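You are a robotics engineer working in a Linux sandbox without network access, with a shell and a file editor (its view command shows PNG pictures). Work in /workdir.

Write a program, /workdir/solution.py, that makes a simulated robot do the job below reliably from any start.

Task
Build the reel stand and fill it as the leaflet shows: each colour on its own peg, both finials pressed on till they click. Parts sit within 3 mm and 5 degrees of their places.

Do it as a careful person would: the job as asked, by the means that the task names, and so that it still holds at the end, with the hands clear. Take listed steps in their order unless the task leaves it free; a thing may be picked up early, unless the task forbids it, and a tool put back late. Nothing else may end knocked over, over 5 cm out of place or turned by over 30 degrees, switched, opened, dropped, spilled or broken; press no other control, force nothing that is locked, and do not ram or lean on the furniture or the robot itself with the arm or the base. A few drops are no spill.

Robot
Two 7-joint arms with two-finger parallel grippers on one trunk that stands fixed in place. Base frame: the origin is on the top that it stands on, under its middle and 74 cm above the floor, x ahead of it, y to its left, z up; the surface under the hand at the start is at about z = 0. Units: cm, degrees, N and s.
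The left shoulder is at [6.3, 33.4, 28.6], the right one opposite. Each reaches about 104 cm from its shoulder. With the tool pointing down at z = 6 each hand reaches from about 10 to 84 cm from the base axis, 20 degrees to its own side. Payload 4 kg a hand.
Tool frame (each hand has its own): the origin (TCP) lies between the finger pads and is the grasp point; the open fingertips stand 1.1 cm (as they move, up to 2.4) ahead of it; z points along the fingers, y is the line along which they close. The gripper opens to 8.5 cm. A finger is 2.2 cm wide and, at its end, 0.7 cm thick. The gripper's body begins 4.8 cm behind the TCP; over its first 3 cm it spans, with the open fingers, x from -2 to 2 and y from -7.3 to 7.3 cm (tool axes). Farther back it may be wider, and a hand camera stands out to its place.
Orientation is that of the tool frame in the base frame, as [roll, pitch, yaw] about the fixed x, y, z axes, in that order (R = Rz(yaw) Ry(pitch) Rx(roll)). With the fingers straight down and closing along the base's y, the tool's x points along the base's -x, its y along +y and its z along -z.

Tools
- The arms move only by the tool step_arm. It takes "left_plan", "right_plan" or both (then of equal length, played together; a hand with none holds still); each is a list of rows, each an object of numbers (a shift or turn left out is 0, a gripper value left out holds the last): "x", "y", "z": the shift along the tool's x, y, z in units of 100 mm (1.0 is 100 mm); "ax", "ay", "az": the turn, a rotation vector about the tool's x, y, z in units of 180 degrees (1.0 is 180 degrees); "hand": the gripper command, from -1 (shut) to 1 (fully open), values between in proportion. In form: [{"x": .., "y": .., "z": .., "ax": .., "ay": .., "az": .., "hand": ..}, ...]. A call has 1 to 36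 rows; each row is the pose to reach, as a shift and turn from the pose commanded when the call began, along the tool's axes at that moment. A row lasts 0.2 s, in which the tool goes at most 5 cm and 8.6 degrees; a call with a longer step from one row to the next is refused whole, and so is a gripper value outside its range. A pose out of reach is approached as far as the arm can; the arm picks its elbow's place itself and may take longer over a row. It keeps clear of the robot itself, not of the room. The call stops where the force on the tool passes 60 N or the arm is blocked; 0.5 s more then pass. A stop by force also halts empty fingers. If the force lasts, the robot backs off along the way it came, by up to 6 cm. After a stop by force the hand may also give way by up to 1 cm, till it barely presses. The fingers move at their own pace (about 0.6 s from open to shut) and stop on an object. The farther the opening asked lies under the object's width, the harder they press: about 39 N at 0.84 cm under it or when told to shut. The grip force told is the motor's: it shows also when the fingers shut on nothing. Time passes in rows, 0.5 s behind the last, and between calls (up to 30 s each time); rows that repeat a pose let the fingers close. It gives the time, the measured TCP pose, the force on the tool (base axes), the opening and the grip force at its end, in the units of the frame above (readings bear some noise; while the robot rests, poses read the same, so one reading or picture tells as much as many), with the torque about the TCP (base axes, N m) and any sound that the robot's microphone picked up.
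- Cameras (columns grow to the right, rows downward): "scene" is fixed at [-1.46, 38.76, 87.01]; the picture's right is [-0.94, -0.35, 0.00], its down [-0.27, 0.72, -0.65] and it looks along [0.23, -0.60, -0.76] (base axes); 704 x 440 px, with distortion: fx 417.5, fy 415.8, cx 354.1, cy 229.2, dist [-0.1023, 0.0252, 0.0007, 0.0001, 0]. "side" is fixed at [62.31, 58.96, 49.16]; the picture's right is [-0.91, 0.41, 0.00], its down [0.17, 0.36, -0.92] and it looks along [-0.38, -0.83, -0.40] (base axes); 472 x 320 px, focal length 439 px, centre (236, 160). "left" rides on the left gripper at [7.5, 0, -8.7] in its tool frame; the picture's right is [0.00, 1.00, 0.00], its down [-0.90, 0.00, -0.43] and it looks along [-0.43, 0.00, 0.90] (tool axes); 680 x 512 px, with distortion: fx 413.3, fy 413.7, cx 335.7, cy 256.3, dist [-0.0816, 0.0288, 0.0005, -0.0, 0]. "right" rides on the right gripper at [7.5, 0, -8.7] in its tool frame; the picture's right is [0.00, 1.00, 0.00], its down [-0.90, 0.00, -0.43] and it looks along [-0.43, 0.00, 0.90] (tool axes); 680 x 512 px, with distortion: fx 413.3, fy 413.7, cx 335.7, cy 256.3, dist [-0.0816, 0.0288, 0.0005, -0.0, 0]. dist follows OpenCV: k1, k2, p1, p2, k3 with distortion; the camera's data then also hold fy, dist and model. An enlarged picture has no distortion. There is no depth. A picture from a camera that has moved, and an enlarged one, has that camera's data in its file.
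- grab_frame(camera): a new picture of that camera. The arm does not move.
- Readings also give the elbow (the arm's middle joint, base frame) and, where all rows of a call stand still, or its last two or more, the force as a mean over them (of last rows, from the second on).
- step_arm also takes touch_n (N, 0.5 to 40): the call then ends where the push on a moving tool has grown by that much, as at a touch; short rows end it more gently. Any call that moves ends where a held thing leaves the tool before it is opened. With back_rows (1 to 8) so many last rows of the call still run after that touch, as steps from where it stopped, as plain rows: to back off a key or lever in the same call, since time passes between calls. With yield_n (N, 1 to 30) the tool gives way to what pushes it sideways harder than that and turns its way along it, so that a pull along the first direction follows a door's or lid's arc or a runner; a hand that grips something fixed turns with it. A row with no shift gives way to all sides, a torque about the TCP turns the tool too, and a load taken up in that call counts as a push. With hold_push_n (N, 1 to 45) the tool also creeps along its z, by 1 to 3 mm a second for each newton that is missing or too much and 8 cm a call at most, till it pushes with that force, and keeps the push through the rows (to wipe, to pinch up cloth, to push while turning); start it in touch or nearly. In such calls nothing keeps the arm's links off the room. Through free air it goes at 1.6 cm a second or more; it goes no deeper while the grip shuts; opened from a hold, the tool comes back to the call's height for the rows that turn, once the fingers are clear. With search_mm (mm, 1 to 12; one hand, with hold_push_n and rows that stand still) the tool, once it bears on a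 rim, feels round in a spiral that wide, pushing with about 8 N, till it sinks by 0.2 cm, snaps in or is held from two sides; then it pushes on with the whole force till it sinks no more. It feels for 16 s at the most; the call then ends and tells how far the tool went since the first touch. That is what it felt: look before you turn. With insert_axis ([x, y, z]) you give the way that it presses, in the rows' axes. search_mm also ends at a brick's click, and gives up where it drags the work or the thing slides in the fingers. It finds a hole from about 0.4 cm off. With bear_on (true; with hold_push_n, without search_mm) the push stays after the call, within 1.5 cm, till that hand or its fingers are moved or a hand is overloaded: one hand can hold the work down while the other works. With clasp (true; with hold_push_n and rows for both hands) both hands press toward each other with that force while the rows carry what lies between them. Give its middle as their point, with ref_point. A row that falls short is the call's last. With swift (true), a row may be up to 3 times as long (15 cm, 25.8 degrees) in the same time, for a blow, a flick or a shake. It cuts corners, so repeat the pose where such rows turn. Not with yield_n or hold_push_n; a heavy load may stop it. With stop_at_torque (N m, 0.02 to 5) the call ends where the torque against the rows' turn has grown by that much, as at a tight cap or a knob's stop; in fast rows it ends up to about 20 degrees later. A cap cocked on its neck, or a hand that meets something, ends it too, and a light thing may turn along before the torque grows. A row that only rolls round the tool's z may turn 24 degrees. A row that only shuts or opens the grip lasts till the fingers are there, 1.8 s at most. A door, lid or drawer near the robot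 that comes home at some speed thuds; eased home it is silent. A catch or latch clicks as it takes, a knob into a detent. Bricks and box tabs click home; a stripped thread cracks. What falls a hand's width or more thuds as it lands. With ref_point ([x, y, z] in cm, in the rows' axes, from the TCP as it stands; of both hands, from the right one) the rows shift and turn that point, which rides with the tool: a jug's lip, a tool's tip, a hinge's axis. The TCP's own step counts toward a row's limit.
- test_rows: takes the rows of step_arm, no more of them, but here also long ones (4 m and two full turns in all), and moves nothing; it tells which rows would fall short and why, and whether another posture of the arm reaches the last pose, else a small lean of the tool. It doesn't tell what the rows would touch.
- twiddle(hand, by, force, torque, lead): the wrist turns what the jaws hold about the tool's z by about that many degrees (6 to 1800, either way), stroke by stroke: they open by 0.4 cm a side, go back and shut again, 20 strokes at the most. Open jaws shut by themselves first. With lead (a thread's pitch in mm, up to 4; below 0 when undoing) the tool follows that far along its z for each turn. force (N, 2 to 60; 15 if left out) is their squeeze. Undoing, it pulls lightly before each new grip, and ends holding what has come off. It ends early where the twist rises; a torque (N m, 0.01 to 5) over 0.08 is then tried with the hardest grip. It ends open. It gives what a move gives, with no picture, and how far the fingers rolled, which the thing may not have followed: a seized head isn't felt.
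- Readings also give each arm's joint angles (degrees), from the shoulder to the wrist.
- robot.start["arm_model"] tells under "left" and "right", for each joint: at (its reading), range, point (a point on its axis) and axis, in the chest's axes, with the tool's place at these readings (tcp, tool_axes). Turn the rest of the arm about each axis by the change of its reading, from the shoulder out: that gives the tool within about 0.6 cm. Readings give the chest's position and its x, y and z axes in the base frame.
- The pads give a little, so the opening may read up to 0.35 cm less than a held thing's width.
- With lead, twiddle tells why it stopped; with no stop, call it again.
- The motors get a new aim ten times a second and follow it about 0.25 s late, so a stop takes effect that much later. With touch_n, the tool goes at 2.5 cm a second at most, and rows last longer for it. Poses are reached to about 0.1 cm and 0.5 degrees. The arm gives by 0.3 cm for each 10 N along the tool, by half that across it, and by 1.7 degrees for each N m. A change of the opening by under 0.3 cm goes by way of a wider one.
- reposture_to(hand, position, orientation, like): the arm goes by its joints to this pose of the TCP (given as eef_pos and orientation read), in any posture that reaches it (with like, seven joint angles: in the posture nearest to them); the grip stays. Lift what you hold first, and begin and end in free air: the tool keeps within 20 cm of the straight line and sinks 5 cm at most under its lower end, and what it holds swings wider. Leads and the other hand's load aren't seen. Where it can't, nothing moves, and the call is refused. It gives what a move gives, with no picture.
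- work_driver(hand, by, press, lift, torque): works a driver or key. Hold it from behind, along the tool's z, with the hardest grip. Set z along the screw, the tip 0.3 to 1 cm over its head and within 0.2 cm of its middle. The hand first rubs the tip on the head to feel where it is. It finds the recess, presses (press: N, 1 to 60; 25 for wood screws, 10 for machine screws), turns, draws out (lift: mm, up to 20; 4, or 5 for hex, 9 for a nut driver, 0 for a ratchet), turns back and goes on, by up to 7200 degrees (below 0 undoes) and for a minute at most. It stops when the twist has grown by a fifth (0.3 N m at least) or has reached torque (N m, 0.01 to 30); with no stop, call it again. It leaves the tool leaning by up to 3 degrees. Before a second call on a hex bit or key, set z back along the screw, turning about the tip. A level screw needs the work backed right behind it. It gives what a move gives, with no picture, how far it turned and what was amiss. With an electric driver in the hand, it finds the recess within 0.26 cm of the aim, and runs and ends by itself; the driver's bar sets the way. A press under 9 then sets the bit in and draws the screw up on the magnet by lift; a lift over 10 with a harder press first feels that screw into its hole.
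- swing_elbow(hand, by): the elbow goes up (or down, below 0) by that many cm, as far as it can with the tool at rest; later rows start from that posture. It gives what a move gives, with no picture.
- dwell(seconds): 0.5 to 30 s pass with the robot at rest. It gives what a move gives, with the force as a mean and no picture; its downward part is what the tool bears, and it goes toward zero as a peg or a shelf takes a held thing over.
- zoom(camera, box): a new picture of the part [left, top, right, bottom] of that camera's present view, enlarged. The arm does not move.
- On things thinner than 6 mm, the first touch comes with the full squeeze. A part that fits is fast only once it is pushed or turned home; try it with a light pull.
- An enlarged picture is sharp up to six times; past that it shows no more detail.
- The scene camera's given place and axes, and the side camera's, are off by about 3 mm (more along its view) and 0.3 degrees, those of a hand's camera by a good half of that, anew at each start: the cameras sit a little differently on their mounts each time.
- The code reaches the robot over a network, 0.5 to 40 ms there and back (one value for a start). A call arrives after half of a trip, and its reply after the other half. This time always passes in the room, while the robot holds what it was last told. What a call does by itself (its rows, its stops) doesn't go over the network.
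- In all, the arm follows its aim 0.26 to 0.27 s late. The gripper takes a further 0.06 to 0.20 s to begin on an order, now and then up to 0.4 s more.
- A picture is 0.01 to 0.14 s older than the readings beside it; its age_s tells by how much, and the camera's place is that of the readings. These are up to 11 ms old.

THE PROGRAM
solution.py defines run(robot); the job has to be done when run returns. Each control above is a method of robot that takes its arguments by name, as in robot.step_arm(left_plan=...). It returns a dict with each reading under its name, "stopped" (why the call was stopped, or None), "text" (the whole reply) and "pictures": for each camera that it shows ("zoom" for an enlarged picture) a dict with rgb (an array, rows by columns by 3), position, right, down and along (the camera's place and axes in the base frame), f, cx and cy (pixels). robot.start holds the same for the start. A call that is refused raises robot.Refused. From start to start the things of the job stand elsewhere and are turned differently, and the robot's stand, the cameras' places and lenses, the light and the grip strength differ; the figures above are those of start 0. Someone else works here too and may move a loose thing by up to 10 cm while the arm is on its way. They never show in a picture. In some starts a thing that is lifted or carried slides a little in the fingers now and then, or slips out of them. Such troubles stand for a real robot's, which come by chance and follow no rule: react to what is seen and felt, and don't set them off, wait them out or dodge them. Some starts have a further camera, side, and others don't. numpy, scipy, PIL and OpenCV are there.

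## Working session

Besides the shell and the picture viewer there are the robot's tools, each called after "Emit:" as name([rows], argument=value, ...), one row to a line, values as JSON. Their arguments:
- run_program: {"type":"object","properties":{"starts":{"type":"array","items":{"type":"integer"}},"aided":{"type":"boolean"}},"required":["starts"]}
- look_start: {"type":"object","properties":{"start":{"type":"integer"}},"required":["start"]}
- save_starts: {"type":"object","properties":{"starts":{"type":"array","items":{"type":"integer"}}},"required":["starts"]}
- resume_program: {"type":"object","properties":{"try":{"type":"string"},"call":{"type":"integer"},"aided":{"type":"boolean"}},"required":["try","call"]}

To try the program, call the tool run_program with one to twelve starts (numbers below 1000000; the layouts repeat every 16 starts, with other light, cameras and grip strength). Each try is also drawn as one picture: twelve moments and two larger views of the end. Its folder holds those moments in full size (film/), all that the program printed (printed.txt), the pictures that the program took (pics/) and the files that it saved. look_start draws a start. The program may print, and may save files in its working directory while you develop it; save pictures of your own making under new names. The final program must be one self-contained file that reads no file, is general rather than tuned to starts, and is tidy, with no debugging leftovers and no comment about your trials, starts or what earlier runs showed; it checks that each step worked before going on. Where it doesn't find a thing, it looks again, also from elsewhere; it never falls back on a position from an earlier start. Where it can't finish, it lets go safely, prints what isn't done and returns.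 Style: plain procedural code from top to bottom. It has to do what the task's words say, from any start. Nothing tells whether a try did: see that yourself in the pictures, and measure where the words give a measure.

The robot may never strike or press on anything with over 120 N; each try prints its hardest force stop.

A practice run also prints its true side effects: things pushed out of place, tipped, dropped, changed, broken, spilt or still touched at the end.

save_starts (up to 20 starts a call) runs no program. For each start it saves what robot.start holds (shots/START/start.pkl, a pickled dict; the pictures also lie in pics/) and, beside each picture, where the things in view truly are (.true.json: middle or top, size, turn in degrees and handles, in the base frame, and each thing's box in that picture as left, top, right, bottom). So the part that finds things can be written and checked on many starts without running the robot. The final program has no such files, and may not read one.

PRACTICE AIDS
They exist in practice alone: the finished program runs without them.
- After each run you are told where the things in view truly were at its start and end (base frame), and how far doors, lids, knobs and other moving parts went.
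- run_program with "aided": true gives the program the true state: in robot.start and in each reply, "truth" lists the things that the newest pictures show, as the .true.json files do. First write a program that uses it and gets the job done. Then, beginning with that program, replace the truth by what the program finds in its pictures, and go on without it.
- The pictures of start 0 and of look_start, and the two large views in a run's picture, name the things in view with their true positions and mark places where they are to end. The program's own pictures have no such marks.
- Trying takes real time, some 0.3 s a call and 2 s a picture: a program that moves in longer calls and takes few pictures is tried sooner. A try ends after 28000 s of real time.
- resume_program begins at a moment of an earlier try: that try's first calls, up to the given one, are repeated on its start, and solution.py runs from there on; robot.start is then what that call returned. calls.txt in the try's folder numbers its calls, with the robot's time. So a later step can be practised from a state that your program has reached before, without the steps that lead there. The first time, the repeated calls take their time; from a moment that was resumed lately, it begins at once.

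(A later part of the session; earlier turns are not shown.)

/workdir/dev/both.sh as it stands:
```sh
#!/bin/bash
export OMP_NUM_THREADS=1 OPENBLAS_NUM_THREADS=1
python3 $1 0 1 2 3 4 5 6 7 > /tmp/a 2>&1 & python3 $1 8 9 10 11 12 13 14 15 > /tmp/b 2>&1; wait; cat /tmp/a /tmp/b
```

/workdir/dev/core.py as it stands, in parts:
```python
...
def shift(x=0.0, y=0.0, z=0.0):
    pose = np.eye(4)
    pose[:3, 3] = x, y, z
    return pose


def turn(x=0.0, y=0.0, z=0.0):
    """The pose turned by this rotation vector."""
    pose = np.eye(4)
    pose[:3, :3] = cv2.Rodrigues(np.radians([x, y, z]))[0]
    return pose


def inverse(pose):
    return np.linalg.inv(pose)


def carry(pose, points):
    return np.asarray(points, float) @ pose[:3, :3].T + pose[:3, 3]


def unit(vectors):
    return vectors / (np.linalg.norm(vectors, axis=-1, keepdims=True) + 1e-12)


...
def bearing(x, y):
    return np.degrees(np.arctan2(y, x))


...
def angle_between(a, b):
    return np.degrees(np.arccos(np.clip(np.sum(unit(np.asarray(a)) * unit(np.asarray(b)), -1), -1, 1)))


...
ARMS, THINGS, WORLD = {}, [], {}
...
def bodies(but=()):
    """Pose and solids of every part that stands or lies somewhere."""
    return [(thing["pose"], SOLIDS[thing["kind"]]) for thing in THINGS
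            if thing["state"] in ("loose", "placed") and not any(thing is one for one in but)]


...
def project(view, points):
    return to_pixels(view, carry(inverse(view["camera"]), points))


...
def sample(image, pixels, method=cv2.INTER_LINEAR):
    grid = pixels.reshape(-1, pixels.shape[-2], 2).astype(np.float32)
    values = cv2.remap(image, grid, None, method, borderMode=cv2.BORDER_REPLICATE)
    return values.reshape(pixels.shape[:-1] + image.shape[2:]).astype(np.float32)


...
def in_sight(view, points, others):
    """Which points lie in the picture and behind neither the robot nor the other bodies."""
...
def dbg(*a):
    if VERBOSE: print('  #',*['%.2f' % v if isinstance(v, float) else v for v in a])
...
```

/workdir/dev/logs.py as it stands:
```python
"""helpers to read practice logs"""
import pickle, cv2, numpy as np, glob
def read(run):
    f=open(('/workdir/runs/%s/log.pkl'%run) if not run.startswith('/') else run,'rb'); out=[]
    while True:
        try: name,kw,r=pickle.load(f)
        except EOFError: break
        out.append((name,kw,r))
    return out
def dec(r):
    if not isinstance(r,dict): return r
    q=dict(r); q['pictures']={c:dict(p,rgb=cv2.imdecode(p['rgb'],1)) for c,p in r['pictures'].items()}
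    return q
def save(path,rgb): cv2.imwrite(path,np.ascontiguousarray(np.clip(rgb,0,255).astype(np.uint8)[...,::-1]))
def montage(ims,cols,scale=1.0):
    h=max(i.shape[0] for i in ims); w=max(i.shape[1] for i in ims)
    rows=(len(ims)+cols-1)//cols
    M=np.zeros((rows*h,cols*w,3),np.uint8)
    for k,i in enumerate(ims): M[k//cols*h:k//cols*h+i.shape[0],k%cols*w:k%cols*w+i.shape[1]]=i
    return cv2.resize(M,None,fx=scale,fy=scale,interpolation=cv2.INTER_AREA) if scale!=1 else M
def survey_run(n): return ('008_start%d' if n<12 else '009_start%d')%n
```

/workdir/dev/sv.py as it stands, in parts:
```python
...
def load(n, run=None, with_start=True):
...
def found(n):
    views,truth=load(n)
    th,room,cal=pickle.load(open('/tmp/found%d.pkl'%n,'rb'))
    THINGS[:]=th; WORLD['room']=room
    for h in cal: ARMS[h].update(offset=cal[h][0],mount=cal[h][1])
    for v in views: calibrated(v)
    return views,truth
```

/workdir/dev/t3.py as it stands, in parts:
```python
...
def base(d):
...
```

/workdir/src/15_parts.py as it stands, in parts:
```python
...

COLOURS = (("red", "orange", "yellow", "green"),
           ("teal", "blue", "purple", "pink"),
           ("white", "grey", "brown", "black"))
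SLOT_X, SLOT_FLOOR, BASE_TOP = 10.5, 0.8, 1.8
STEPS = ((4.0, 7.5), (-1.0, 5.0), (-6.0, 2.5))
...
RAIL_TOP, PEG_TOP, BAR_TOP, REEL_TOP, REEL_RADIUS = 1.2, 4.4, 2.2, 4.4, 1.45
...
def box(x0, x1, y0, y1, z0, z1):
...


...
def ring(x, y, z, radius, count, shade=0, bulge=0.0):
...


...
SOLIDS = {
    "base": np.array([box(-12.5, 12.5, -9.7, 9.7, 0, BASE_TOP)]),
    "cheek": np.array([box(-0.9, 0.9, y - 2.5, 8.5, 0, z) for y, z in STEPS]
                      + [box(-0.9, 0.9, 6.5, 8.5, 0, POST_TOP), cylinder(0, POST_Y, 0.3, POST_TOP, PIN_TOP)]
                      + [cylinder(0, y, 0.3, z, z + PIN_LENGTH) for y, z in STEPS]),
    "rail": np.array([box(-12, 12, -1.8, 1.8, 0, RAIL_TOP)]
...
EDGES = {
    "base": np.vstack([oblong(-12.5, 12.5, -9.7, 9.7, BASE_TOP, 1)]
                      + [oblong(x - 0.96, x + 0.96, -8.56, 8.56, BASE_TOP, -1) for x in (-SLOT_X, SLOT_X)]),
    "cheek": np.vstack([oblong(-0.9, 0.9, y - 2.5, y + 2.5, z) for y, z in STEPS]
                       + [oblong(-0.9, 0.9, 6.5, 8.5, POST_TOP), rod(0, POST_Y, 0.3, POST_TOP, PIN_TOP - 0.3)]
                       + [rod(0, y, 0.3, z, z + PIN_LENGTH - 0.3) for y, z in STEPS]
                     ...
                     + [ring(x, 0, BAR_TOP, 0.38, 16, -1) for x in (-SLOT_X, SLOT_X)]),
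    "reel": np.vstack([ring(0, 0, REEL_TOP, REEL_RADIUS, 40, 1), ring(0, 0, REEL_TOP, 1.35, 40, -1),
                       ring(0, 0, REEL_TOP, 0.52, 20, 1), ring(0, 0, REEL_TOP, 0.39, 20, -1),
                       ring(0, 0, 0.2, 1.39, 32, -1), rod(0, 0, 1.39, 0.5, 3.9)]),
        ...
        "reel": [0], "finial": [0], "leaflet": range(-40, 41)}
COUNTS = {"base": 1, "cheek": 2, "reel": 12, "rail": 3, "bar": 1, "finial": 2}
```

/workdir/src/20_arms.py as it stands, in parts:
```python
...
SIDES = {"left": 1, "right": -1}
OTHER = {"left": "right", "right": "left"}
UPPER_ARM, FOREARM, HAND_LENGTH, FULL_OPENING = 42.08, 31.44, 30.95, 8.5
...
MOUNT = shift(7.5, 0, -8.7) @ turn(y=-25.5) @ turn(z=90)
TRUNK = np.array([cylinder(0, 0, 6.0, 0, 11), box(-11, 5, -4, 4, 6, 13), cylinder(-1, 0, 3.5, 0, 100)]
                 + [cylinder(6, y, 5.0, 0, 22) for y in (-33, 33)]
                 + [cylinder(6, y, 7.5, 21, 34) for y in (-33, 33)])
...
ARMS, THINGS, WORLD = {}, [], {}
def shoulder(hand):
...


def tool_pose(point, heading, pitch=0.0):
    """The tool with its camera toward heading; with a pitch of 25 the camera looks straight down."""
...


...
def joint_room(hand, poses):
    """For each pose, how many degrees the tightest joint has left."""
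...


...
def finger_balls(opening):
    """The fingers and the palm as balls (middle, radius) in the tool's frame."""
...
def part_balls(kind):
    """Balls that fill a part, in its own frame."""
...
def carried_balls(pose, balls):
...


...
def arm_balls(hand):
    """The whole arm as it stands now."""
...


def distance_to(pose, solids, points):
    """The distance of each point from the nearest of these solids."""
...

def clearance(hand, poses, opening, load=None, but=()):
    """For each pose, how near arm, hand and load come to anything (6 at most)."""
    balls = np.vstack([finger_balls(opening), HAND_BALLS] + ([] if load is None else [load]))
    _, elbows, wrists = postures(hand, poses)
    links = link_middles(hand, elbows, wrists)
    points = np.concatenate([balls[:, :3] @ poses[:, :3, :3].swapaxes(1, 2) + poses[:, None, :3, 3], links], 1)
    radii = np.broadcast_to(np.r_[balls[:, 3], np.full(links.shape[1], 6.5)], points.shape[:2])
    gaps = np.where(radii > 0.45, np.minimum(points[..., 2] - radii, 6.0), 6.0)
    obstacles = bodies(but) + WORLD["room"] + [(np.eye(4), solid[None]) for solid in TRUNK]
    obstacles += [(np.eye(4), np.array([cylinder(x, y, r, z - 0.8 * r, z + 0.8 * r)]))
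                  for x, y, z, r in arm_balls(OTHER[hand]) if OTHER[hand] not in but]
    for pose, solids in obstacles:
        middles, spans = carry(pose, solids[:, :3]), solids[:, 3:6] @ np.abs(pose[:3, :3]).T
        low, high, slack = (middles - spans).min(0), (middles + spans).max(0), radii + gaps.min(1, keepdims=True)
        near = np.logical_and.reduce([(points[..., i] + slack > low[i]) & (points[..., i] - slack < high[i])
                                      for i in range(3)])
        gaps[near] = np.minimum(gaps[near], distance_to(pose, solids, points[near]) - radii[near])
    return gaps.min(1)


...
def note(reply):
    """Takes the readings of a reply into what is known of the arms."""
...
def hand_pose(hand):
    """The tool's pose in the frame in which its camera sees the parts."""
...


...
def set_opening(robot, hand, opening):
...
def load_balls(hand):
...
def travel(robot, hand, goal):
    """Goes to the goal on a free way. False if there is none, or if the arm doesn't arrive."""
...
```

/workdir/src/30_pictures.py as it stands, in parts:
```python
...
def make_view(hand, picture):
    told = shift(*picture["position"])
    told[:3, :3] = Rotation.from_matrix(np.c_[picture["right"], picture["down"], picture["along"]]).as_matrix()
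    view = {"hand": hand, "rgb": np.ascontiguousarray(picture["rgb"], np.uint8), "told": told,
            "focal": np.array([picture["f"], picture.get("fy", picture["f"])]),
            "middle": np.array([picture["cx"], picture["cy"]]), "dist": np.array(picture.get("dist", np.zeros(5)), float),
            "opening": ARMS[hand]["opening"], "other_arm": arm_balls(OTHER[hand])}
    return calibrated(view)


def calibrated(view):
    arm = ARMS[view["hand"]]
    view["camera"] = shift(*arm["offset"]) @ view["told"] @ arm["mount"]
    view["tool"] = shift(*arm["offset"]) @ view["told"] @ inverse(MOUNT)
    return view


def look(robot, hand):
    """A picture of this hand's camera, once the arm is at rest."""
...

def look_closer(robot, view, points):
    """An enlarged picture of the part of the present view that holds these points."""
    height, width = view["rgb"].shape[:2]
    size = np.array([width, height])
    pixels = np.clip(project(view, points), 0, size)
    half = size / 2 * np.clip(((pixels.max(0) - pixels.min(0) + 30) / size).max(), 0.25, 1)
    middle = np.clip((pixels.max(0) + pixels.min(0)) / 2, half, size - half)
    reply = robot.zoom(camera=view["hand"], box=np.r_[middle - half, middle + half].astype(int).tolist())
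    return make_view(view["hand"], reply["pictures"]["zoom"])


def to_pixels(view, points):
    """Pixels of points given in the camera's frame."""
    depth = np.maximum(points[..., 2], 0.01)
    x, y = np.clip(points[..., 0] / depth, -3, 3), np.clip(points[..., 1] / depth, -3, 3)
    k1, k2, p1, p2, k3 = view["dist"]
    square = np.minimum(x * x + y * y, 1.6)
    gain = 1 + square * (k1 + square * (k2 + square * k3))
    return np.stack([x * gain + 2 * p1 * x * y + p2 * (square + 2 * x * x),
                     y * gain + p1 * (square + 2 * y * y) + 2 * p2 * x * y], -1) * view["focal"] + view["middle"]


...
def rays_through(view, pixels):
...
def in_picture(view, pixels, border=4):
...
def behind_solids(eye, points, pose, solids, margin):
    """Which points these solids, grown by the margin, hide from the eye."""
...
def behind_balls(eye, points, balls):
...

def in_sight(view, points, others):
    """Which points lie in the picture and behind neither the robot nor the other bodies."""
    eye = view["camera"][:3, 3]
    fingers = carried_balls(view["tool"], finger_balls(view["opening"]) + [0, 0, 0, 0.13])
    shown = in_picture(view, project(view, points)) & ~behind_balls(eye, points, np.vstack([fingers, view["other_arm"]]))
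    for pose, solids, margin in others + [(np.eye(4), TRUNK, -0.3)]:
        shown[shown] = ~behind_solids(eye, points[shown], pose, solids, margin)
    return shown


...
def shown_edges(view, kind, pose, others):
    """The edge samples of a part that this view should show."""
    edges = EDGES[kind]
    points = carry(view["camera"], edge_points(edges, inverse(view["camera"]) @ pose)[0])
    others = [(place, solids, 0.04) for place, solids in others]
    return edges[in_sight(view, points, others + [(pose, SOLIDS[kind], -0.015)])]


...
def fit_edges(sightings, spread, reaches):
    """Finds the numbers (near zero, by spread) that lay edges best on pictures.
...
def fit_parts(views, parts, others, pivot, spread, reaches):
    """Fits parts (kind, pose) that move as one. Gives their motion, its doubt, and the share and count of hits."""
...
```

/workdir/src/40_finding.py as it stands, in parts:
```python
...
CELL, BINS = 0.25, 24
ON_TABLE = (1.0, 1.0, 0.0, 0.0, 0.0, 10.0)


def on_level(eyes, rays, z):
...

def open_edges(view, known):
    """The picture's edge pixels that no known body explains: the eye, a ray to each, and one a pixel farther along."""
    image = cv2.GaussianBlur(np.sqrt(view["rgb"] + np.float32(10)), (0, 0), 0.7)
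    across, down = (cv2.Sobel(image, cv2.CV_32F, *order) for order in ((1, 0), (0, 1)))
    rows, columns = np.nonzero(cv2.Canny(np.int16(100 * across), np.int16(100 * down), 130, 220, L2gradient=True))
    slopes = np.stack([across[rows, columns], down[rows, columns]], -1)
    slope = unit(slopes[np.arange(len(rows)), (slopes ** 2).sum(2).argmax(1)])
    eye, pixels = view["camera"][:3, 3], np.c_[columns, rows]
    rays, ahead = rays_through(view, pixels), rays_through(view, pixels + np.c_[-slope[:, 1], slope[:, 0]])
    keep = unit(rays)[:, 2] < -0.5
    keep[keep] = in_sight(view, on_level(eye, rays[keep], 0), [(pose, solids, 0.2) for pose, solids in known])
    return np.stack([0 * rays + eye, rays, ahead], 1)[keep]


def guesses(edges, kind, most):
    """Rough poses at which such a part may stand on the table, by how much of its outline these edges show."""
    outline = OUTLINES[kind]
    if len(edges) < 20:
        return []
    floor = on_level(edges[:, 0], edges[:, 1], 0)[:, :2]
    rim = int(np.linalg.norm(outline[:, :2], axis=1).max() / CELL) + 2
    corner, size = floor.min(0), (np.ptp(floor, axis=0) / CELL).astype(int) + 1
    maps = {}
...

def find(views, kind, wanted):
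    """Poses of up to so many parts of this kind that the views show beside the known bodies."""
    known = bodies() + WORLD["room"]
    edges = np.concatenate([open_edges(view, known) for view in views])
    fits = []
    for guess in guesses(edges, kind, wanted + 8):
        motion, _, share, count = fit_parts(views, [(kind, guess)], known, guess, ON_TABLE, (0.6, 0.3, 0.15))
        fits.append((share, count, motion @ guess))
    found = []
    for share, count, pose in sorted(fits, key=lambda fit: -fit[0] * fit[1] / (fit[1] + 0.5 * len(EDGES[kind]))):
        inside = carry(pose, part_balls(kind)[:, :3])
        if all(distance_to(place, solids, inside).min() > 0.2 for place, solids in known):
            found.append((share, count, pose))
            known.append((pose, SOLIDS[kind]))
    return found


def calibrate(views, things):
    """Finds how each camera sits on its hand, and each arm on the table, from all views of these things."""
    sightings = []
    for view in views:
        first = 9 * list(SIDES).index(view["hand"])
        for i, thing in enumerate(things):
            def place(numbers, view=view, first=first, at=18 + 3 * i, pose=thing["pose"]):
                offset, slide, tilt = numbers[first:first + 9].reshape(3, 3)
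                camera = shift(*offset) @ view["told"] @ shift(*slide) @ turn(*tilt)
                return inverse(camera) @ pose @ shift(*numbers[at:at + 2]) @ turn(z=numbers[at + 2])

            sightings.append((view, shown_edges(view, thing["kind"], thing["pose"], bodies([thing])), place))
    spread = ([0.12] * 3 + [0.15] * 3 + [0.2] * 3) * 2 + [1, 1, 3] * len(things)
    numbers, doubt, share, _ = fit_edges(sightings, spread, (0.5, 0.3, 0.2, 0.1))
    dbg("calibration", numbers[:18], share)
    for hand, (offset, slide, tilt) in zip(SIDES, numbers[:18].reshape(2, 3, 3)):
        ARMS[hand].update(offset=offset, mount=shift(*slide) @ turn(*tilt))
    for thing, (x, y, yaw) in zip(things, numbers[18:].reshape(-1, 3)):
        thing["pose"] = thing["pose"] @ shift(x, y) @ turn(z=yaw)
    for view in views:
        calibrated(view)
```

View /workdir/view/f.png

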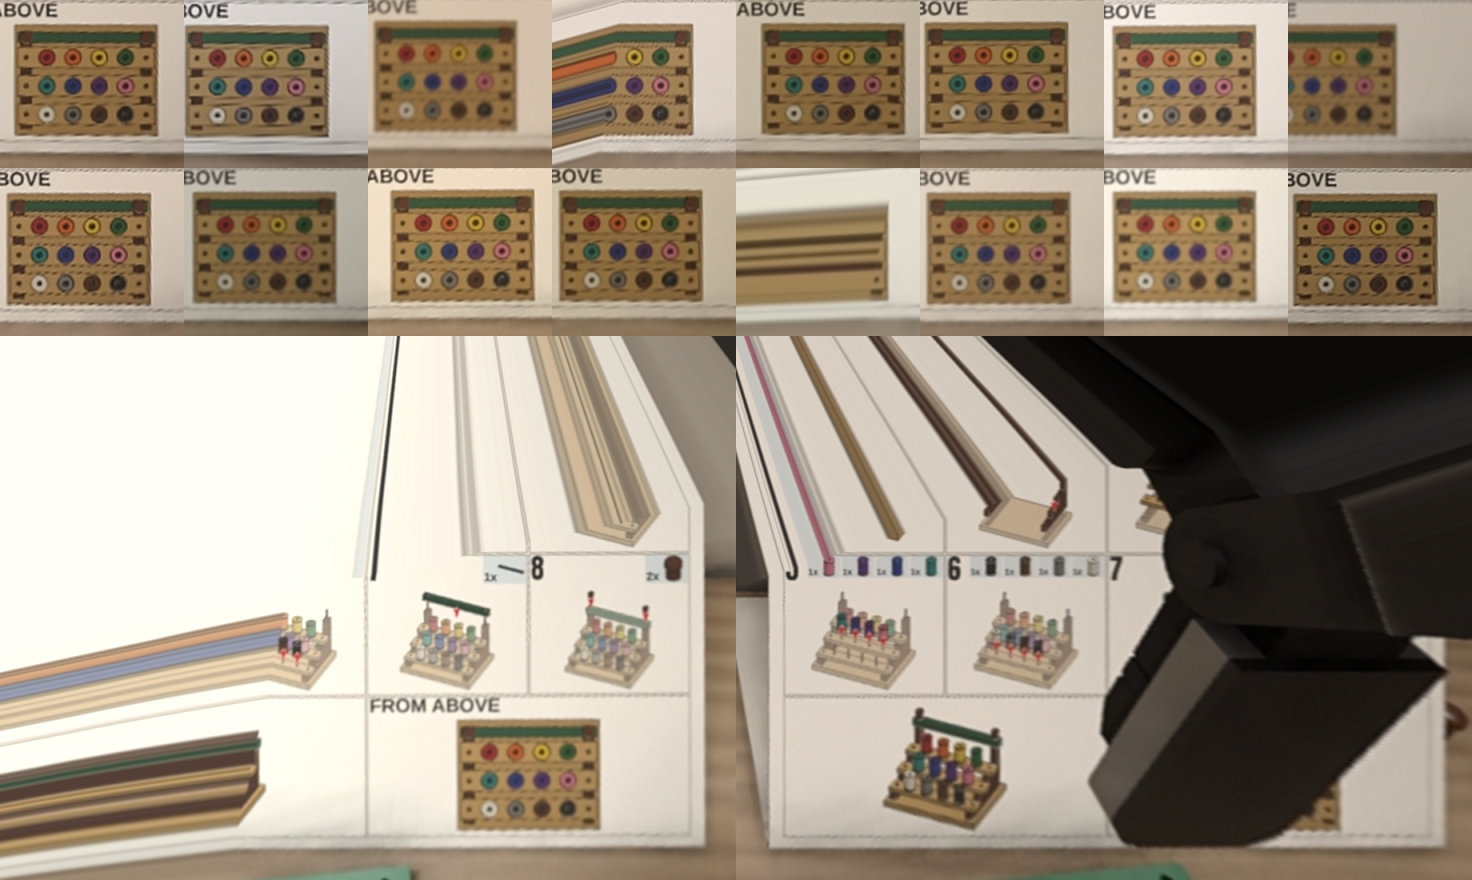

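```bash
cd /workdir/dev && cat > t8.py <<'EOF'
from sv import *
NAMES=sum(COLOURS,())
def tints(view,thing):
    pose=thing['pose']; others=[(p,s,0.1) for p,s in bodies([thing])]+[(pose,SOLIDS['reel'],-0.02)]
    facing=pose@turn(z=bearing(*carry(inverse(pose),view['camera'][:3,3])[:2]))
    spokes=carry(pose,np.stack([ring(0,0,REEL_TOP,r,24)[:,:3] for r in (0.8,0.95,1.1,1.33,1.37,1.4,1.43)],1))
    side=carry(facing,[[1.39*np.cos(a),1.39*np.sin(a),z] for a in np.linspace(-0.9,0.9,7) for z in np.linspace(1,3,5)])
    a=in_sight(view,spokes[:,-1],others); b=in_sight(view,side,others)
    if a.sum()<16: return None
    c=sample(view['rgb'],project(view,spokes[a]),cv2.INTER_CUBIC)
    label=np.median(c[:,:3].reshape(-1,3),0); rim=np.median(c[:,3:].max(1),0)
    ang=angle_between(view['camera'][:3,3]-pose[:3,3],[0,0,1])
    th=np.median(sample(view['rgb'],project(view,side[b])),0) if b.sum()>15 and ang>14 else np.full(3,np.nan)
    return np.r_[label,rim,th,ang]
D=[]
for n in range(16):
    views,truth=found(n); tr=[t for t in truth.values() if 'reel' in t['name'] and 'base' not in t['name']]
    for th in THINGS:
        if th['kind']!='reel': continue
        f=np.array([x for x in (tints(v,th) for v in views) if x is not None])
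        nm=[t['name'].split()[0] for t in tr if np.linalg.norm(th['pose'][:2,3]-t['centre'][:2])<1]
        if not len(f): print(n,'unseen',nm,th['pose'][:2,3]); continue
        if not nm: nm=['yellow' if np.median(f[:,0]-f[:,1])>0 else 'green']
        D.append((n,nm[0],f))
pickle.dump(D,open('/tmp/col.pkl','wb'))
for c in NAMES:
    F=[np.log(f[:,:9]+5) for n,nm,f in D if nm==c]
    X=np.array([np.nanmedian(np.c_[f[:,0]-f[:,1],f[:,2]-f[:,1],f[:,:3].mean(1)-f[:,3:6].mean(1),f[:,6]-f[:,7],f[:,8]-f[:,7],f[:,6:9].mean(1)-f[:,3:6].mean(1),f[:,:3].mean(1)],0) for f in F])
    print('%-7s'%c,len(X),np.nanmean(X,0),np.nanstd(X,0))
EOF
python3 t8.py
```

```text
4 unseen [] [  1.19 -44.24]
red     16 [ 0.96 -0.04 -0.66  1.4  -0.18 -1.77  4.45] [0.13 0.04 0.1  0.1  0.06 0.29 0.22]
orange  16 [ 0.62 -0.68 -0.46  0.9  -1.05 -1.36  4.6 ] [0.06 0.09 0.09 0.05 0.09 0.19 0.2 ]
yellow  16 [ 0.18 -1.02 -0.3   0.32 -1.58 -1.23  4.85] [0.02 0.12 0.06 0.05 0.12 0.2  0.16]
green   15 [-0.49 -0.43 -0.68 -0.6  -0.66 -1.7   4.43] [0.06 0.08 0.12 0.07 0.07 0.22 0.21]
teal    16 [-0.73 -0.03 -0.53 -0.92 -0.12 -1.46  4.52] [0.09 0.03 0.09 0.06 0.05 0.23 0.17]
blue    16 [-0.16  0.54 -0.64 -0.19  0.62 -1.64  4.45] [0.03 0.05 0.1  0.05 0.04 0.28 0.2 ]
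purple  16 [ 0.39  0.55 -0.54  0.56  0.66 -1.52  4.57] [0.06 0.09 0.09 0.06 0.06 0.25 0.12]
pink    16 [ 0.45  0.12 -0.15  0.72  0.07 -1.01  5.05] [0.04 0.03 0.04 0.08 0.06 0.23 0.13]
white   16 [ 0.05 -0.08 -0.01  0.15 -0.2  -0.76  5.24] [0.02 0.03 0.02 0.03 0.05 0.17 0.14]
grey    16 [ 0.03 -0.03 -0.29  0.11 -0.12 -1.18  4.83] [0.02 0.03 0.06 0.03 0.05 0.19 0.17]
brown   16 [ 0.34 -0.27 -0.74  0.48 -0.49 -1.74  4.34] [0.07 0.06 0.15 0.06 0.07 0.18 0.28]
black   16 [ 0.07 -0.06 -1.03  0.12 -0.2  -2.06  4.03] [0.03 0.05 0.14 0.05 0.07 0.27 0.21]
```

```bash
cd /workdir && python3 - <<'EOF'
p='/workdir/src/15_parts.py'; s=open(p).read()
s=s.replace('''ring(0, 0, REEL_TOP, REEL_RADIUS, 40, 1), ring(0, 0, REEL_TOP, 1.35, 40, -1),
                       ring(0, 0, REEL_TOP, 0.52, 20, 1), ring''','''ring(0, 0, REEL_TOP, REEL_RADIUS, 48, 1), ring(0, 0, REEL_TOP, 1.35, 12, -1),
                       ring(0, 0, REEL_TOP, 0.52, 8, 1), ring''')
s=s.replace('''COLOURS = (("red", "orange", "yellow", "green"),
           ("teal", "blue", "purple", "pink"),
           ("white", "grey", "brown", "black"))
''','''# The reels in the leaflet's order, by rows from the top left, each with its label's tint: the logarithms
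# of red over green, of blue over green, and of its brightness over that of the reel's white rim.
TINTS = {"red": (0.96, -0.04, -0.66), "orange": (0.62, -0.68, -0.46), "yellow": (0.18, -1.02, -0.3),
         "green": (-0.49, -0.43, -0.68), "teal": (-0.73, -0.03, -0.53), "blue": (-0.16, 0.54, -0.64),
         "purple": (0.39, 0.55, -0.54), "pink": (0.45, 0.12, -0.15), "white": (0.05, -0.06, 0.0),
         "grey": (0.05, -0.06, -0.3), "brown": (0.36, -0.29, -0.78), "black": (0.05, -0.06, -1.0)}
''')
s=s.replace('COUNTS = {"base": 1, "cheek": 2, "reel": 12, "rail": 3, "bar": 1, "finial": 2}','COUNTS = {"base": 1, "cheek": 2, "rail": 3, "bar": 1, "reel": 12, "finial": 2}')
open(p,'w').write(s)
p='/workdir/src/30_pictures.py'; s=open(p).read()
a=s.index('def look_closer'); b=s.index('def to_pixels')
s=s[:a]+s[b:]
s=s.replace('''            "opening": ARMS[hand]["opening"], "other_arm": arm_balls(OTHER[hand])}''','''            "opening": ARMS[hand]["opening"], "other_arm": arm_balls(OTHER[hand]), "edges": None}''')
a=s.index('def in_sight'); b=s.index('# ---',a)
s=s[:a]+'''def unhidden(eye, points, others, margin):
    """Which points none of these bodies hides from the eye."""
    shown = np.ones(len(points), bool)
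    rays = unit(points - eye)
    for pose, solids in others:
        middles = carry(pose, solids[:, :3]) - eye
        middle = middles.mean(0)
        size = (np.linalg.norm(middles - middle, axis=1) + np.linalg.norm(solids[:, 3:6] + margin, axis=1)).max()
        near = shown & (middle @ middle - (rays @ middle) ** 2 < size ** 2)
        if near.any():
            shown[near] = ~behind_solids(eye, points[near], pose, solids, margin)
    return shown


def in_sight(view, points, others, margin=0.04):
    """Which points lie in the picture and behind neither the robot nor the other bodies."""
    eye = view["camera"][:3, 3]
    fingers = carried_balls(view["tool"], finger_balls(view["opening"]) + [0, 0, 0, 0.13])
    shown = in_picture(view, project(view, points))
    shown[shown] = unhidden(eye, points[shown], others, margin) & unhidden(eye, points[shown], [(np.eye(4), TRUNK)], -0.5)
    shown[shown] = ~behind_balls(eye, points[shown], np.vstack([fingers, view["other_arm"]]))
    return shown


'''+s[b:]
s=s.replace('''    others = [(place, solids, 0.04) for place, solids in others]
    return edges[in_sight(view, points, others + [(pose, SOLIDS[kind], -0.015)])]''','''    return edges[in_sight(view, points, others) & unhidden(view["camera"][:3, 3], points, [(pose, SOLIDS[kind])], -0.015)]''')
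open(p,'w').write(s)

p='/workdir/src/40_finding.py'; s=open(p).read()
a=s.index('def open_edges'); b=s.index('def guesses')
s=s[:a]+'''def picture_edges(view):
    """For each edge pixel of a picture: the eye, the ray through it, and a ray one pixel farther along the edge."""
    image = cv2.GaussianBlur(np.sqrt(view["rgb"] + np.float32(10)), (0, 0), 0.7)
    across, down = (cv2.Sobel(image, cv2.CV_32F, *order) for order in ((1, 0), (0, 1)))
    rows, columns = np.nonzero(cv2.Canny(np.int16(100 * across), np.int16(100 * down), 130, 220, L2gradient=True))
    slopes = np.stack([across[rows, columns], down[rows, columns]], -1)
    slope = unit(slopes[np.arange(len(rows)), (slopes ** 2).sum(2).argmax(1)])
    eye, pixels = view["camera"][:3, 3], np.c_[columns, rows]
    rays, ahead = rays_through(view, pixels), rays_through(view, pixels + np.c_[-slope[:, 1], slope[:, 0]])
    keep = unit(rays)[:, 2] < -0.5
    keep[keep] = in_sight(view, on_level(eye, rays[keep], 2), [])
    return np.stack([0 * rays + eye, rays, ahead], 1)[keep]


def open_edges(views, known):
    """The edges in these views that no known body explains."""
    edges = []
    for view in views:
        if view["edges"] is None:
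            view["edges"] = picture_edges(view)
        floor = on_level(view["edges"][:, 0], view["edges"][:, 1], 0)
        edges.append(view["edges"][unhidden(view["camera"][:3, 3], floor, known, 0.2)])
    return np.concatenate(edges)


'''+s[b:]
a=s.index('def find('); b=s.index('def calibrate')
s=s[:a]+'''def find(views, kind, wanted, least_share):
    """Poses of up to so many parts of this kind that the views show beside the known bodies."""
    known = bodies() + held_bodies() + room()
    fits = []
    for guess in guesses(open_edges(views, known), kind, wanted + 8):
        motion, doubt, share, count = fit_parts(views, [(kind, guess)], known, guess, ON_TABLE, (0.6, 0.3, 0.15))
        if share > least_share and count > 30 and doubt[:2].max() < 0.2:
            fits.append((share * count / (count + 0.5 * len(EDGES[kind])), motion @ guess))
    found = []
    for merit, pose in sorted(fits, key=lambda fit: -fit[0]):
        inside = carry(pose, SOLIDS[kind][:, :3] if kind == "leaflet" else part_balls(kind)[:, :3])
        if len(found) < wanted and all(distance_to(place, solids, inside).min() > 0.2 for place, solids in known):
            dbg("found", kind, pose[:3, 3], float(merit))
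            found.append(pose)
            known.append((pose, SOLIDS[kind]))
    return found


def find_walls(views):
    """Takes the strongest long line at the back of the table, and that at its right, for the foot of a wall."""
    edges = open_edges(views, bodies() + WORLD["leaflets"])
    points, ahead = (on_level(edges[:, 0], edges[:, i], 0) for i in (1, 2))
    parts = np.array([pose[:3, 3] for pose, _ in bodies()])
    WORLD["walls"] = []
    for heading, nearest in ((0, 62), (-90, 40)):
        local, along = carry(turn(z=-heading), points), unit(carry(turn(z=-heading), ahead - points))
        nearest = max(nearest, carry(turn(z=-heading), parts)[:, 0].max() + 2)
        cells = np.unique(np.round(local[(np.abs(along[:, 0]) < 0.15) & (local[:, 0] > nearest), :2]).astype(int), axis=0)
        lengths = np.bincount(cells[:, 0], minlength=1)
        if lengths.max() >= 12:
            distance = np.flatnonzero(lengths >= 0.7 * lengths.max())[0] - 0.5
            dbg("wall", heading, distance, lengths.max())
            WORLD["walls"].append((turn(z=heading), np.array([box(distance, distance + 60, -150, 150, -10, 150)])))


def tint_of(views, pose):
    """The tint of the label of the reel that stands here."""
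    spokes = carry(pose, np.stack([ring(0, 0, REEL_TOP, r, 24)[:, :3] for r in (0.8, 0.95, 1.1, 1.33, 1.37, 1.4, 1.43)], 1))
    tints = []
    for view in views:
        shown = in_sight(view, spokes[:, -1] + 0.1 * pose[:3, 2], bodies())
        if shown.sum() >= 6:
            colours = np.log(np.maximum(sample(view["rgb"], project(view, spokes[shown]), cv2.INTER_CUBIC), 0) + 5)
            label, rim = np.median(colours[:, :3], (0, 1)), np.median(colours[:, 3:].max(1), 0)
            tints.append([label[0] - label[1], label[2] - label[1], (label - rim).mean()])
    return np.median(tints, 0) if tints else None


def lettering_forward(views, pose):
    """The bar's pose, named so that its lettering is on its front, as far as the views show that."""
    contrasts = []
    for place in (pose, pose @ turn(z=180)):
        points = carry(place, [[x, -0.91, z] for x in np.arange(-6, 6, 0.1) for z in (0.8, 1.1, 1.4)])
        seen = []
        for view in views:
            eye, shown = carry(inverse(place), view["camera"][:3, 3]), in_sight(view, points, bodies() + room(), 0)
            if -eye[1] > 0.2 * eye[2] and shown.sum() > 100:
                red = sample(view["rgb"], project(view, points[shown]))[:, 0] + 10
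                seen.append(np.percentile(red, 90) / np.percentile(red, 10))
        contrasts.append(np.median(seen) if seen else 1.6)
    dbg("lettering", contrasts)
    return pose if contrasts[0] >= contrasts[1] else pose @ turn(z=180)


def things_of(kind, *states):
    return [thing for thing in THINGS if thing["kind"] == kind and (not states or thing["state"] in states)]


def claim(views, kinds=tuple(COUNTS)):
    """Finds in these views what it can of the things whose place isn't known."""
    for kind in kinds:
        lost = things_of(kind, "lost")
        poses = find(views, kind, len(lost), LEAST_SHARE[kind]) if lost else []
        costs, tints = np.zeros((len(lost), len(poses))), [None] * len(poses)
        for j, pose in enumerate(poses):
            if kind == "bar":
                poses[j] = lettering_forward(views, pose)
            if kind == "reel":
                tints[j] = tint_of(views, pose)
                costs[:, j] = [0.3 if thing["tint"] is None or tints[j] is None else np.linalg.norm(thing["tint"] - tints[j])
                               for thing in lost]
        for i, j in zip(*linear_sum_assignment(costs)):
            if lost[i]["tint"] is None:
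                lost[i]["tint"] = tints[j]
            if kind != "reel" or lost[i]["tint"] is not None:
                lost[i].update(pose=poses[j], state="loose")


'''+s[b:]
s=s.replace('ON_TABLE = (1.0, 1.0, 0.0, 0.0, 0.0, 10.0)','''ON_TABLE = (1.0, 1.0, 0.0, 0.0, 0.0, 10.0)
LEAST_SHARE = {"base": 0.4, "cheek": 0.6, "rail": 0.65, "bar": 0.7, "reel": 0.5, "finial": 0.72}''')
s=s.replace("([0.12] * 3 + [0.15] * 3 + [0.2] * 3)","[0.12, 0.12, 0.12, 0.18, 0.18, 0.3, 0.2, 0.2, 0.2]")
s=s.replace("numbers, doubt, share, _ = fit_edges(sightings, spread, (0.5","numbers, _, share, _ = fit_edges(sightings, spread, (0.5")
open(p,'w').write(s)

p='/workdir/src/30_pictures.py'; s=open(p).read()
s=s.replace(''', "other_arm": arm_balls(OTHER[hand]), "edges": None}''',''', "other_arm": arm_balls(OTHER[hand])}''')
s=s.replace('''@ inverse(MOUNT)
    return view''','''@ inverse(MOUNT)
    view["edges"] = None
    return view''')
open(p,'w').write(s)

p='/workdir/src/20_arms.py'; s=open(p).read()
s=s.replace('''def clearance(''','''def held_bodies():
    return [(hand_pose(hand) @ arm["holds"]["in_hand"], SOLIDS[arm["holds"]["kind"]])
            for hand, arm in ARMS.items() if arm["holds"] is not None]


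def room():
    return WORLD["leaflets"] + WORLD["walls"]


def clearance(''')
s=s.replace('bodies(but) + WORLD["room"] +','bodies(but) + room() + WORLD["unknown"] +')
open(p,'w').write(s)
EOF
cat > src/50_survey.py <<'EOF'
# ------------------------------------------------------------------------------------------ looking around

LOOKOUT_HEIGHT = 38.0


def stand_pose():
    return THINGS[0]["pose"]


def park(robot, hand):
    """Takes this arm up and away from the stand."""
    arm = ARMS[hand]
    poses = np.array([tool_pose(carry(shift(*shoulder(hand)[:2]) @ turn(z=swing), [30, 0, 43]), swing + spin)
                      for swing in range(-80, 81, 10) for spin in (0, 90, -90)])
    merits = np.linalg.norm(poses[:, :2, 3] - [45, stand_pose()[1, 3]], axis=1) + SIDES[hand] * poses[:, 1, 3]
    free = clearance(hand, poses, arm["opening"], load_balls(hand)) > 4
    for pose in poses[free][np.argsort(-merits[free], kind="stable")][:9]:
        arm["parked"] = arm["parked"] or travel(robot, hand, pose)


def go(robot, hand, goal):
    """Travels to the goal, once the other arm has made way."""
    park(robot, OTHER[hand])
    ARMS[hand]["parked"] = False
    return travel(robot, hand, goal)


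def lookouts(hand, points, weights, heading):
    """Poses high over the table from which this hand's camera sees these points, each with its merit."""
    middle, foot = np.average(points, 0, weights), shoulder(hand)[:2]
    poses, merits = [], []
    for spin in range(-180, 180, 30):
        for pitch in (10, -5, 25):
            pose = tool_pose((0, 0, LOOKOUT_HEIGHT), heading + spin, pitch)
            camera = pose @ MOUNT
            spot = (middle - on_level(camera[:3, 3], camera[:3, :3] @ [0, -0.15, 1], 0))[:2] - foot
            pose[:2, 3] = foot + unit(spot) * np.clip(np.linalg.norm(spot), 28, 58)
            poses.append(pose)
            merits.append(-abs(spin) / 400 - abs(pitch - 10) / 200)
    poses = np.array(poses)
    free = (joint_room(hand, poses) > 3) & (poses[:, 0, 3] < 55)
    free[free] = clearance(hand, poses[free], ARMS[hand]["opening"], load_balls(hand), [OTHER[hand]]) > 3
    rated = []
    for pose, merit in zip(poses[free], np.array(merits)[free]):
        view = dict(WORLD["first"][hand], camera=pose @ MOUNT, tool=pose, other_arm=np.zeros((0, 4)))
        rated.append((merit + np.average(well_seen(view, points), weights=weights), hand, pose))
    return rated


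def well_seen(view, points):
    return in_sight(view, points, bodies() + room()) & (unit(points - view["camera"][:3, 3])[:, 2] < -0.72)


def look_over(robot, hands, points, weights, heading):
    """A view of these points from above, with the camera's side near this heading. None if there is no way."""
    rated = [lookout for hand in hands for lookout in lookouts(hand, points, weights, heading)]
    for _, hand, pose in sorted(rated, key=lambda lookout: -lookout[0])[:6]:
        if ARMS[hand]["holds"] is None and ARMS[hand]["opening"] < 8 and go(robot, hand, pose):
            set_opening(robot, hand, FULL_OPENING)
        if go(robot, hand, pose):
            return look(robot, hand)
    return None


def patch(x, y, half, z=3.0):
    """Points on a square, a little above the table."""
    steps = np.arange(-half, half + 0.1, 3)
    return np.array([[x + i, y + j, z] for i in steps for j in steps])


def search(robot, near, views, kinds=tuple(COUNTS), looks=9):
    """Looks for the lost things from ever new places, first where it hasn't seen the table near this point."""
    table = patch(near[0], near[1], 72)
    table = table[(table[:, 0] > -6) & (table[:, 0] < 72)]
    for pose, solids in room() + [(np.eye(4), TRUNK)]:
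        table = table[distance_to(pose, solids, table) > 1]
    weights = np.exp(-np.linalg.norm(table[:, :2] - near[:2], axis=1) / 14)
    for pose, solids in bodies():
        weights[distance_to(pose, solids, table) < 0.5] = 0
    for view in views:
        weights[well_seen(view, table)] *= 0.05
    for count in range(looks):
        if not any(things_of(kind, "lost") for kind in kinds):
            break
        close = np.linalg.norm(table[::7, None] - table, axis=2) < 16
        chosen = close[(close @ weights).argmax()]
        hands = [hand for hand, arm in ARMS.items() if arm["holds"] is not None] or list(ARMS)
        view = look_over(robot, hands, table[chosen], weights[chosen], 90 - 100 * count)
        weights[chosen] *= 0.4
        if view is not None:
            views.append(view)
            weights[well_seen(view, table)] *= 0.1
            claim([view], kinds)
            claim(views, kinds)


def survey(robot):
    """Finds the parts, the leaflets and the walls, and calibrates the cameras. False if there is no base."""
    views = list(WORLD["first"].values())
    search(robot, stand_pose()[:3, 3], views, ["base"])
    if THINGS[0]["state"] == "lost":
        return False
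    x, y = stand_pose()[:2, 3]
    for hand, ahead, aside, heading in (("left", 5, 12, 0), ("left", 5, 8, 90), ("left", 5, 32, 90), ("left", 0, 12, -90),
                                        ("right", 8, -10, 90), ("right", 8, -36, 90), ("right", 12, -20, 0),
                                        ("right", 5, -12, -100)):
        points = patch(x + ahead, y + aside, 12, 8)
        view = look_over(robot, [hand], points, np.ones(len(points)), heading)
        if view is not None:
            views.append(view)
            find_walls(views)
    calibrate(views, THINGS[:1])
    WORLD["walls"] = []
    WORLD["leaflets"] = [(pose, SOLIDS["leaflet"]) for pose in find(views, "leaflet", 2, 0.65)]
    claim(views, ["cheek", "rail"])
    calibrate(views, [thing for thing in THINGS if thing["state"] == "loose"])
    claim(views)
    find_walls(views)
    search(robot, stand_pose()[:3, 3], views)
    far_left = max(carry(pose, EDGES[thing["kind"]][:, :3])[:, 1].max() for thing in THINGS for pose in [thing["pose"]])
    WORLD["unknown"] = [(np.eye(4), np.array([box(-20, 80, far_left + 16, far_left + 90, 0, 34)]))]
    return True
EOF
cat > src/80_begin.py <<'EOF'
def begin(reply):
    """Sets up what is known before the first move."""
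    THINGS[:] = [{"kind": kind, "state": "lost", "pose": shift(30), "tint": None}
                 for kind, count in COUNTS.items() for _ in range(count)]
    for hand in SIDES:
        ARMS[hand] = {"bias": np.zeros(3), "offset": np.zeros(3), "mount": np.eye(4), "holds": None, "parked": False}
    note(reply)
    for arm in ARMS.values():
        arm["aim"] = arm["reading"]
    WORLD.update(leaflets=[], walls=[], unknown=[], first={hand: make_view(hand, reply["pictures"][hand]) for hand in SIDES})
EOF
python3 dev/build.py dev/x_survey.py; cd dev; cat > t5.py <<'EOF'
from sv import *
import sys
for n in map(int,sys.argv[1:]):
    views,truth=load(n); t=time.time(); log=[]; core.dbg=lambda *a: log.append(a)
    tr=read(survey_run(n))[0][2]['truth']
    claim(views,['base']); find_walls(views); calibrate(views,THINGS[:1]); WORLD['walls']=[]
    WORLD["leaflets"] = [(pose, SOLIDS["leaflet"]) for pose in find(views, "leaflet", 2, 0.65)]
    claim(views, ["cheek", "rail"])
    calibrate(views, [thing for thing in THINGS if thing["state"] == "loose"])
    claim(views); find_walls(views)
    err=max(min(np.linalg.norm(th['pose'][:2,3]-t_['centre'][:2]) for th in THINGS if t_['name'].endswith(th['kind'])) for t_ in tr)
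    R=things_of('reel','loose'); i,j=linear_sum_assignment([[((r['tint']-np.array(c))**2).sum() for c in TINTS.values()] for r in R])
    named={list(TINTS)[b]:R[a] for a,b in zip(i,j)}
    bad=[t_['name'] for t_ in tr if t_['name'].endswith('reel') and (t_['name'].split()[0] not in named or np.linalg.norm(named[t_['name'].split()[0]]['pose'][:2,3]-t_['centre'][:2])>1)]
    print(n,'e%.2f'%err,bad,[th['kind'] for th in THINGS if th['state']=='lost'],' '.join('%.2f'%min([a[3] for a in log if a[:2]==('found',k)]+[1]) for k in COUNTS),
      'L',*[(a[2][:2].round(0).tolist(),round(a[3],2)) for a in log if a[0]=='found' and a[1]=='leaflet'],'W',*['%.0f/%d'%a[2:] for a in log if a[0]=='wall'],'let',*[np.array(a[1]) for a in log if a[0]=='lettering'],round(bearing(*things_of('bar')[0]['pose'][:2,0])),'%.0fs'%(time.time()-t),flush=True)
    pickle.dump((THINGS,{k:WORLD[k] for k in('leaflets','walls')},{h:(a['offset'],a['mount']) for h,a in ARMS.items()}),open('/workdir/dev/found%d.pkl'%n,'wb'))
EOF
sed -i "s/a\[:2\]==('found',k)/a[0]=='found' and a[1]==k/" t5.py; ./both.sh t5.py
```

```text
0 e0.08 [] [] 0.49 0.71 0.84 0.89 0.59 0.81 L ([54.0, -25.0], 0.79) W 74/102 84/82 74/79 84/82 let [1.6  1.55] 100 11s
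1 e0.15 [] [] 0.44 0.74 0.81 0.91 0.53 0.80 L ([53.0, -33.0], 0.73) W 64/94 84/82 74/66 84/81 let [1.6  1.55] 88 13s
2 e0.29 [] [] 0.47 0.64 0.86 0.84 0.41 0.60 L ([54.0, 6.0], 0.78) W 64/99 54/81 74/68 54/85 let [1.6  1.31] 93 11s
3 e0.17 [] [] 0.58 0.71 0.81 0.85 0.59 0.66 L ([51.0, 9.0], 0.71) W 74/96 64/81 74/77 64/82 let [1.6  1.29] 90 12s
4 e0.15 [] [] 0.69 0.67 0.77 0.83 0.41 0.74 L ([53.0, -36.0], 0.76) W 74/105 94/80 74/83 94/81 let [1.6  1.26] 90 12s
5 e0.25 [] [] 0.54 0.67 0.84 0.84 0.55 0.74 L ([52.0, 6.0], 0.74) W 74/99 54/85 74/68 54/82 let [1.6  1.27] 89 12s
6 e0.12 [] [] 0.68 0.61 0.84 0.87 0.55 0.73 L ([54.0, -31.0], 0.8) W 74/99 88/83 74/69 88/82 let [1.6 1.6] 88 12s
7 e0.16 [] [] 0.61 0.63 0.85 0.81 0.39 0.76 L ([53.0, -33.0], 0.75) W 74/99 94/82 74/71 94/81 let [1.6  1.41] 72 12s
8 e0.15 [] [] 0.65 0.70 0.85 0.90 0.53 0.74 L ([50.0, 13.0], 0.8) W 74/107 52/78 74/78 54/81 let [1.6 1.6] 96 11s
9 e0.20 [] [] 0.53 0.73 0.82 0.86 0.40 0.78 L ([54.0, 6.0], 0.77) W 74/89 54/60 74/65 54/60 let [1.6 1.5] 95 14s
10 e0.24 [] [] 0.66 0.71 0.80 0.92 0.54 0.83 L ([54.0, 17.0], 0.77) ([75.0, -22.0], 0.45) W 64/99 44/76 74/75 44/78 let [1.6  1.64] -91 11s
11 e0.17 [] [] 0.38 0.65 0.86 0.85 0.47 0.75 L ([49.0, -1.0], 0.65) W 68/117 58/79 68/83 58/81 let [1.6 1.6] 95 12s
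12 e0.23 [] [] 0.55 0.69 0.86 0.87 0.38 0.73 L ([43.0, 20.0], 0.77) W 68/108 48/79 68/90 48/80 let [1.6 1.6] 90 12s
13 e0.32 [] [] 0.54 0.68 0.87 0.91 0.52 0.80 L ([54.0, 11.0], 0.78) W 74/105 54/67 74/75 54/70 let [1.6  1.63] -105 12s
14 e0.36 [] [] 0.63 0.69 0.83 0.87 0.36 0.71 L ([54.0, 6.0], 0.79) W 62/89 52/69 74/69 54/71 let [1.6  1.51] 95 12s
15 e0.16 [] [] 0.57 0.70 0.85 0.91 0.63 0.75 L ([54.0, 16.0], 0.77) ([87.0, 26.0], 0.47) W 64/96 44/74 74/63 44/76 let [1.6  1.51] 92 12s
```

```bash
cd /workdir/dev && python3 - <<'EOF'
s=open('sv.py').read()
s=s.replace("'/tmp/found%d.pkl'","'/workdir/dev/found%d.pkl'").replace("WORLD['room']=room","WORLD.update(room)")
open('sv.py','w').write(s)
EOF
cat > t6.py <<'EOF'
from sv import *
ims=[[],[]]
for n in range(16):
    views,truth=found(n)
    p=things_of('bar')[0]['pose']
    if p[1,0]>0: p=p@turn(z=180)
    for k,place in enumerate((p,p@turn(z=180))):
        G=carry(place,np.stack(np.broadcast_arrays(np.arange(-13,13,0.06)[None,:],-0.91,np.arange(2.7,-0.5,-0.06)[:,None]),-1))
        best=None
        for v in views:
            e=carry(inverse(place),v['camera'][:3,3]); s=in_sight(v,G[25],[]).mean()
            if s>0.6 and (best is None or -e[1]/e[2]>best[0]): best=(-e[1]/e[2],v)
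        im=sample(best[1]['rgb'],project(best[1],G)).astype(np.uint8)
        cv2.putText(im,'%d %.2f'%(n,best[0]),(2,14),0,0.5,(255,255,0),1); ims[k].append(im)
save('/workdir/view/f.png',np.hstack([montage(i,1) for i in ims]))
EOF
python3 t6.py
```

```text
(no output)
```

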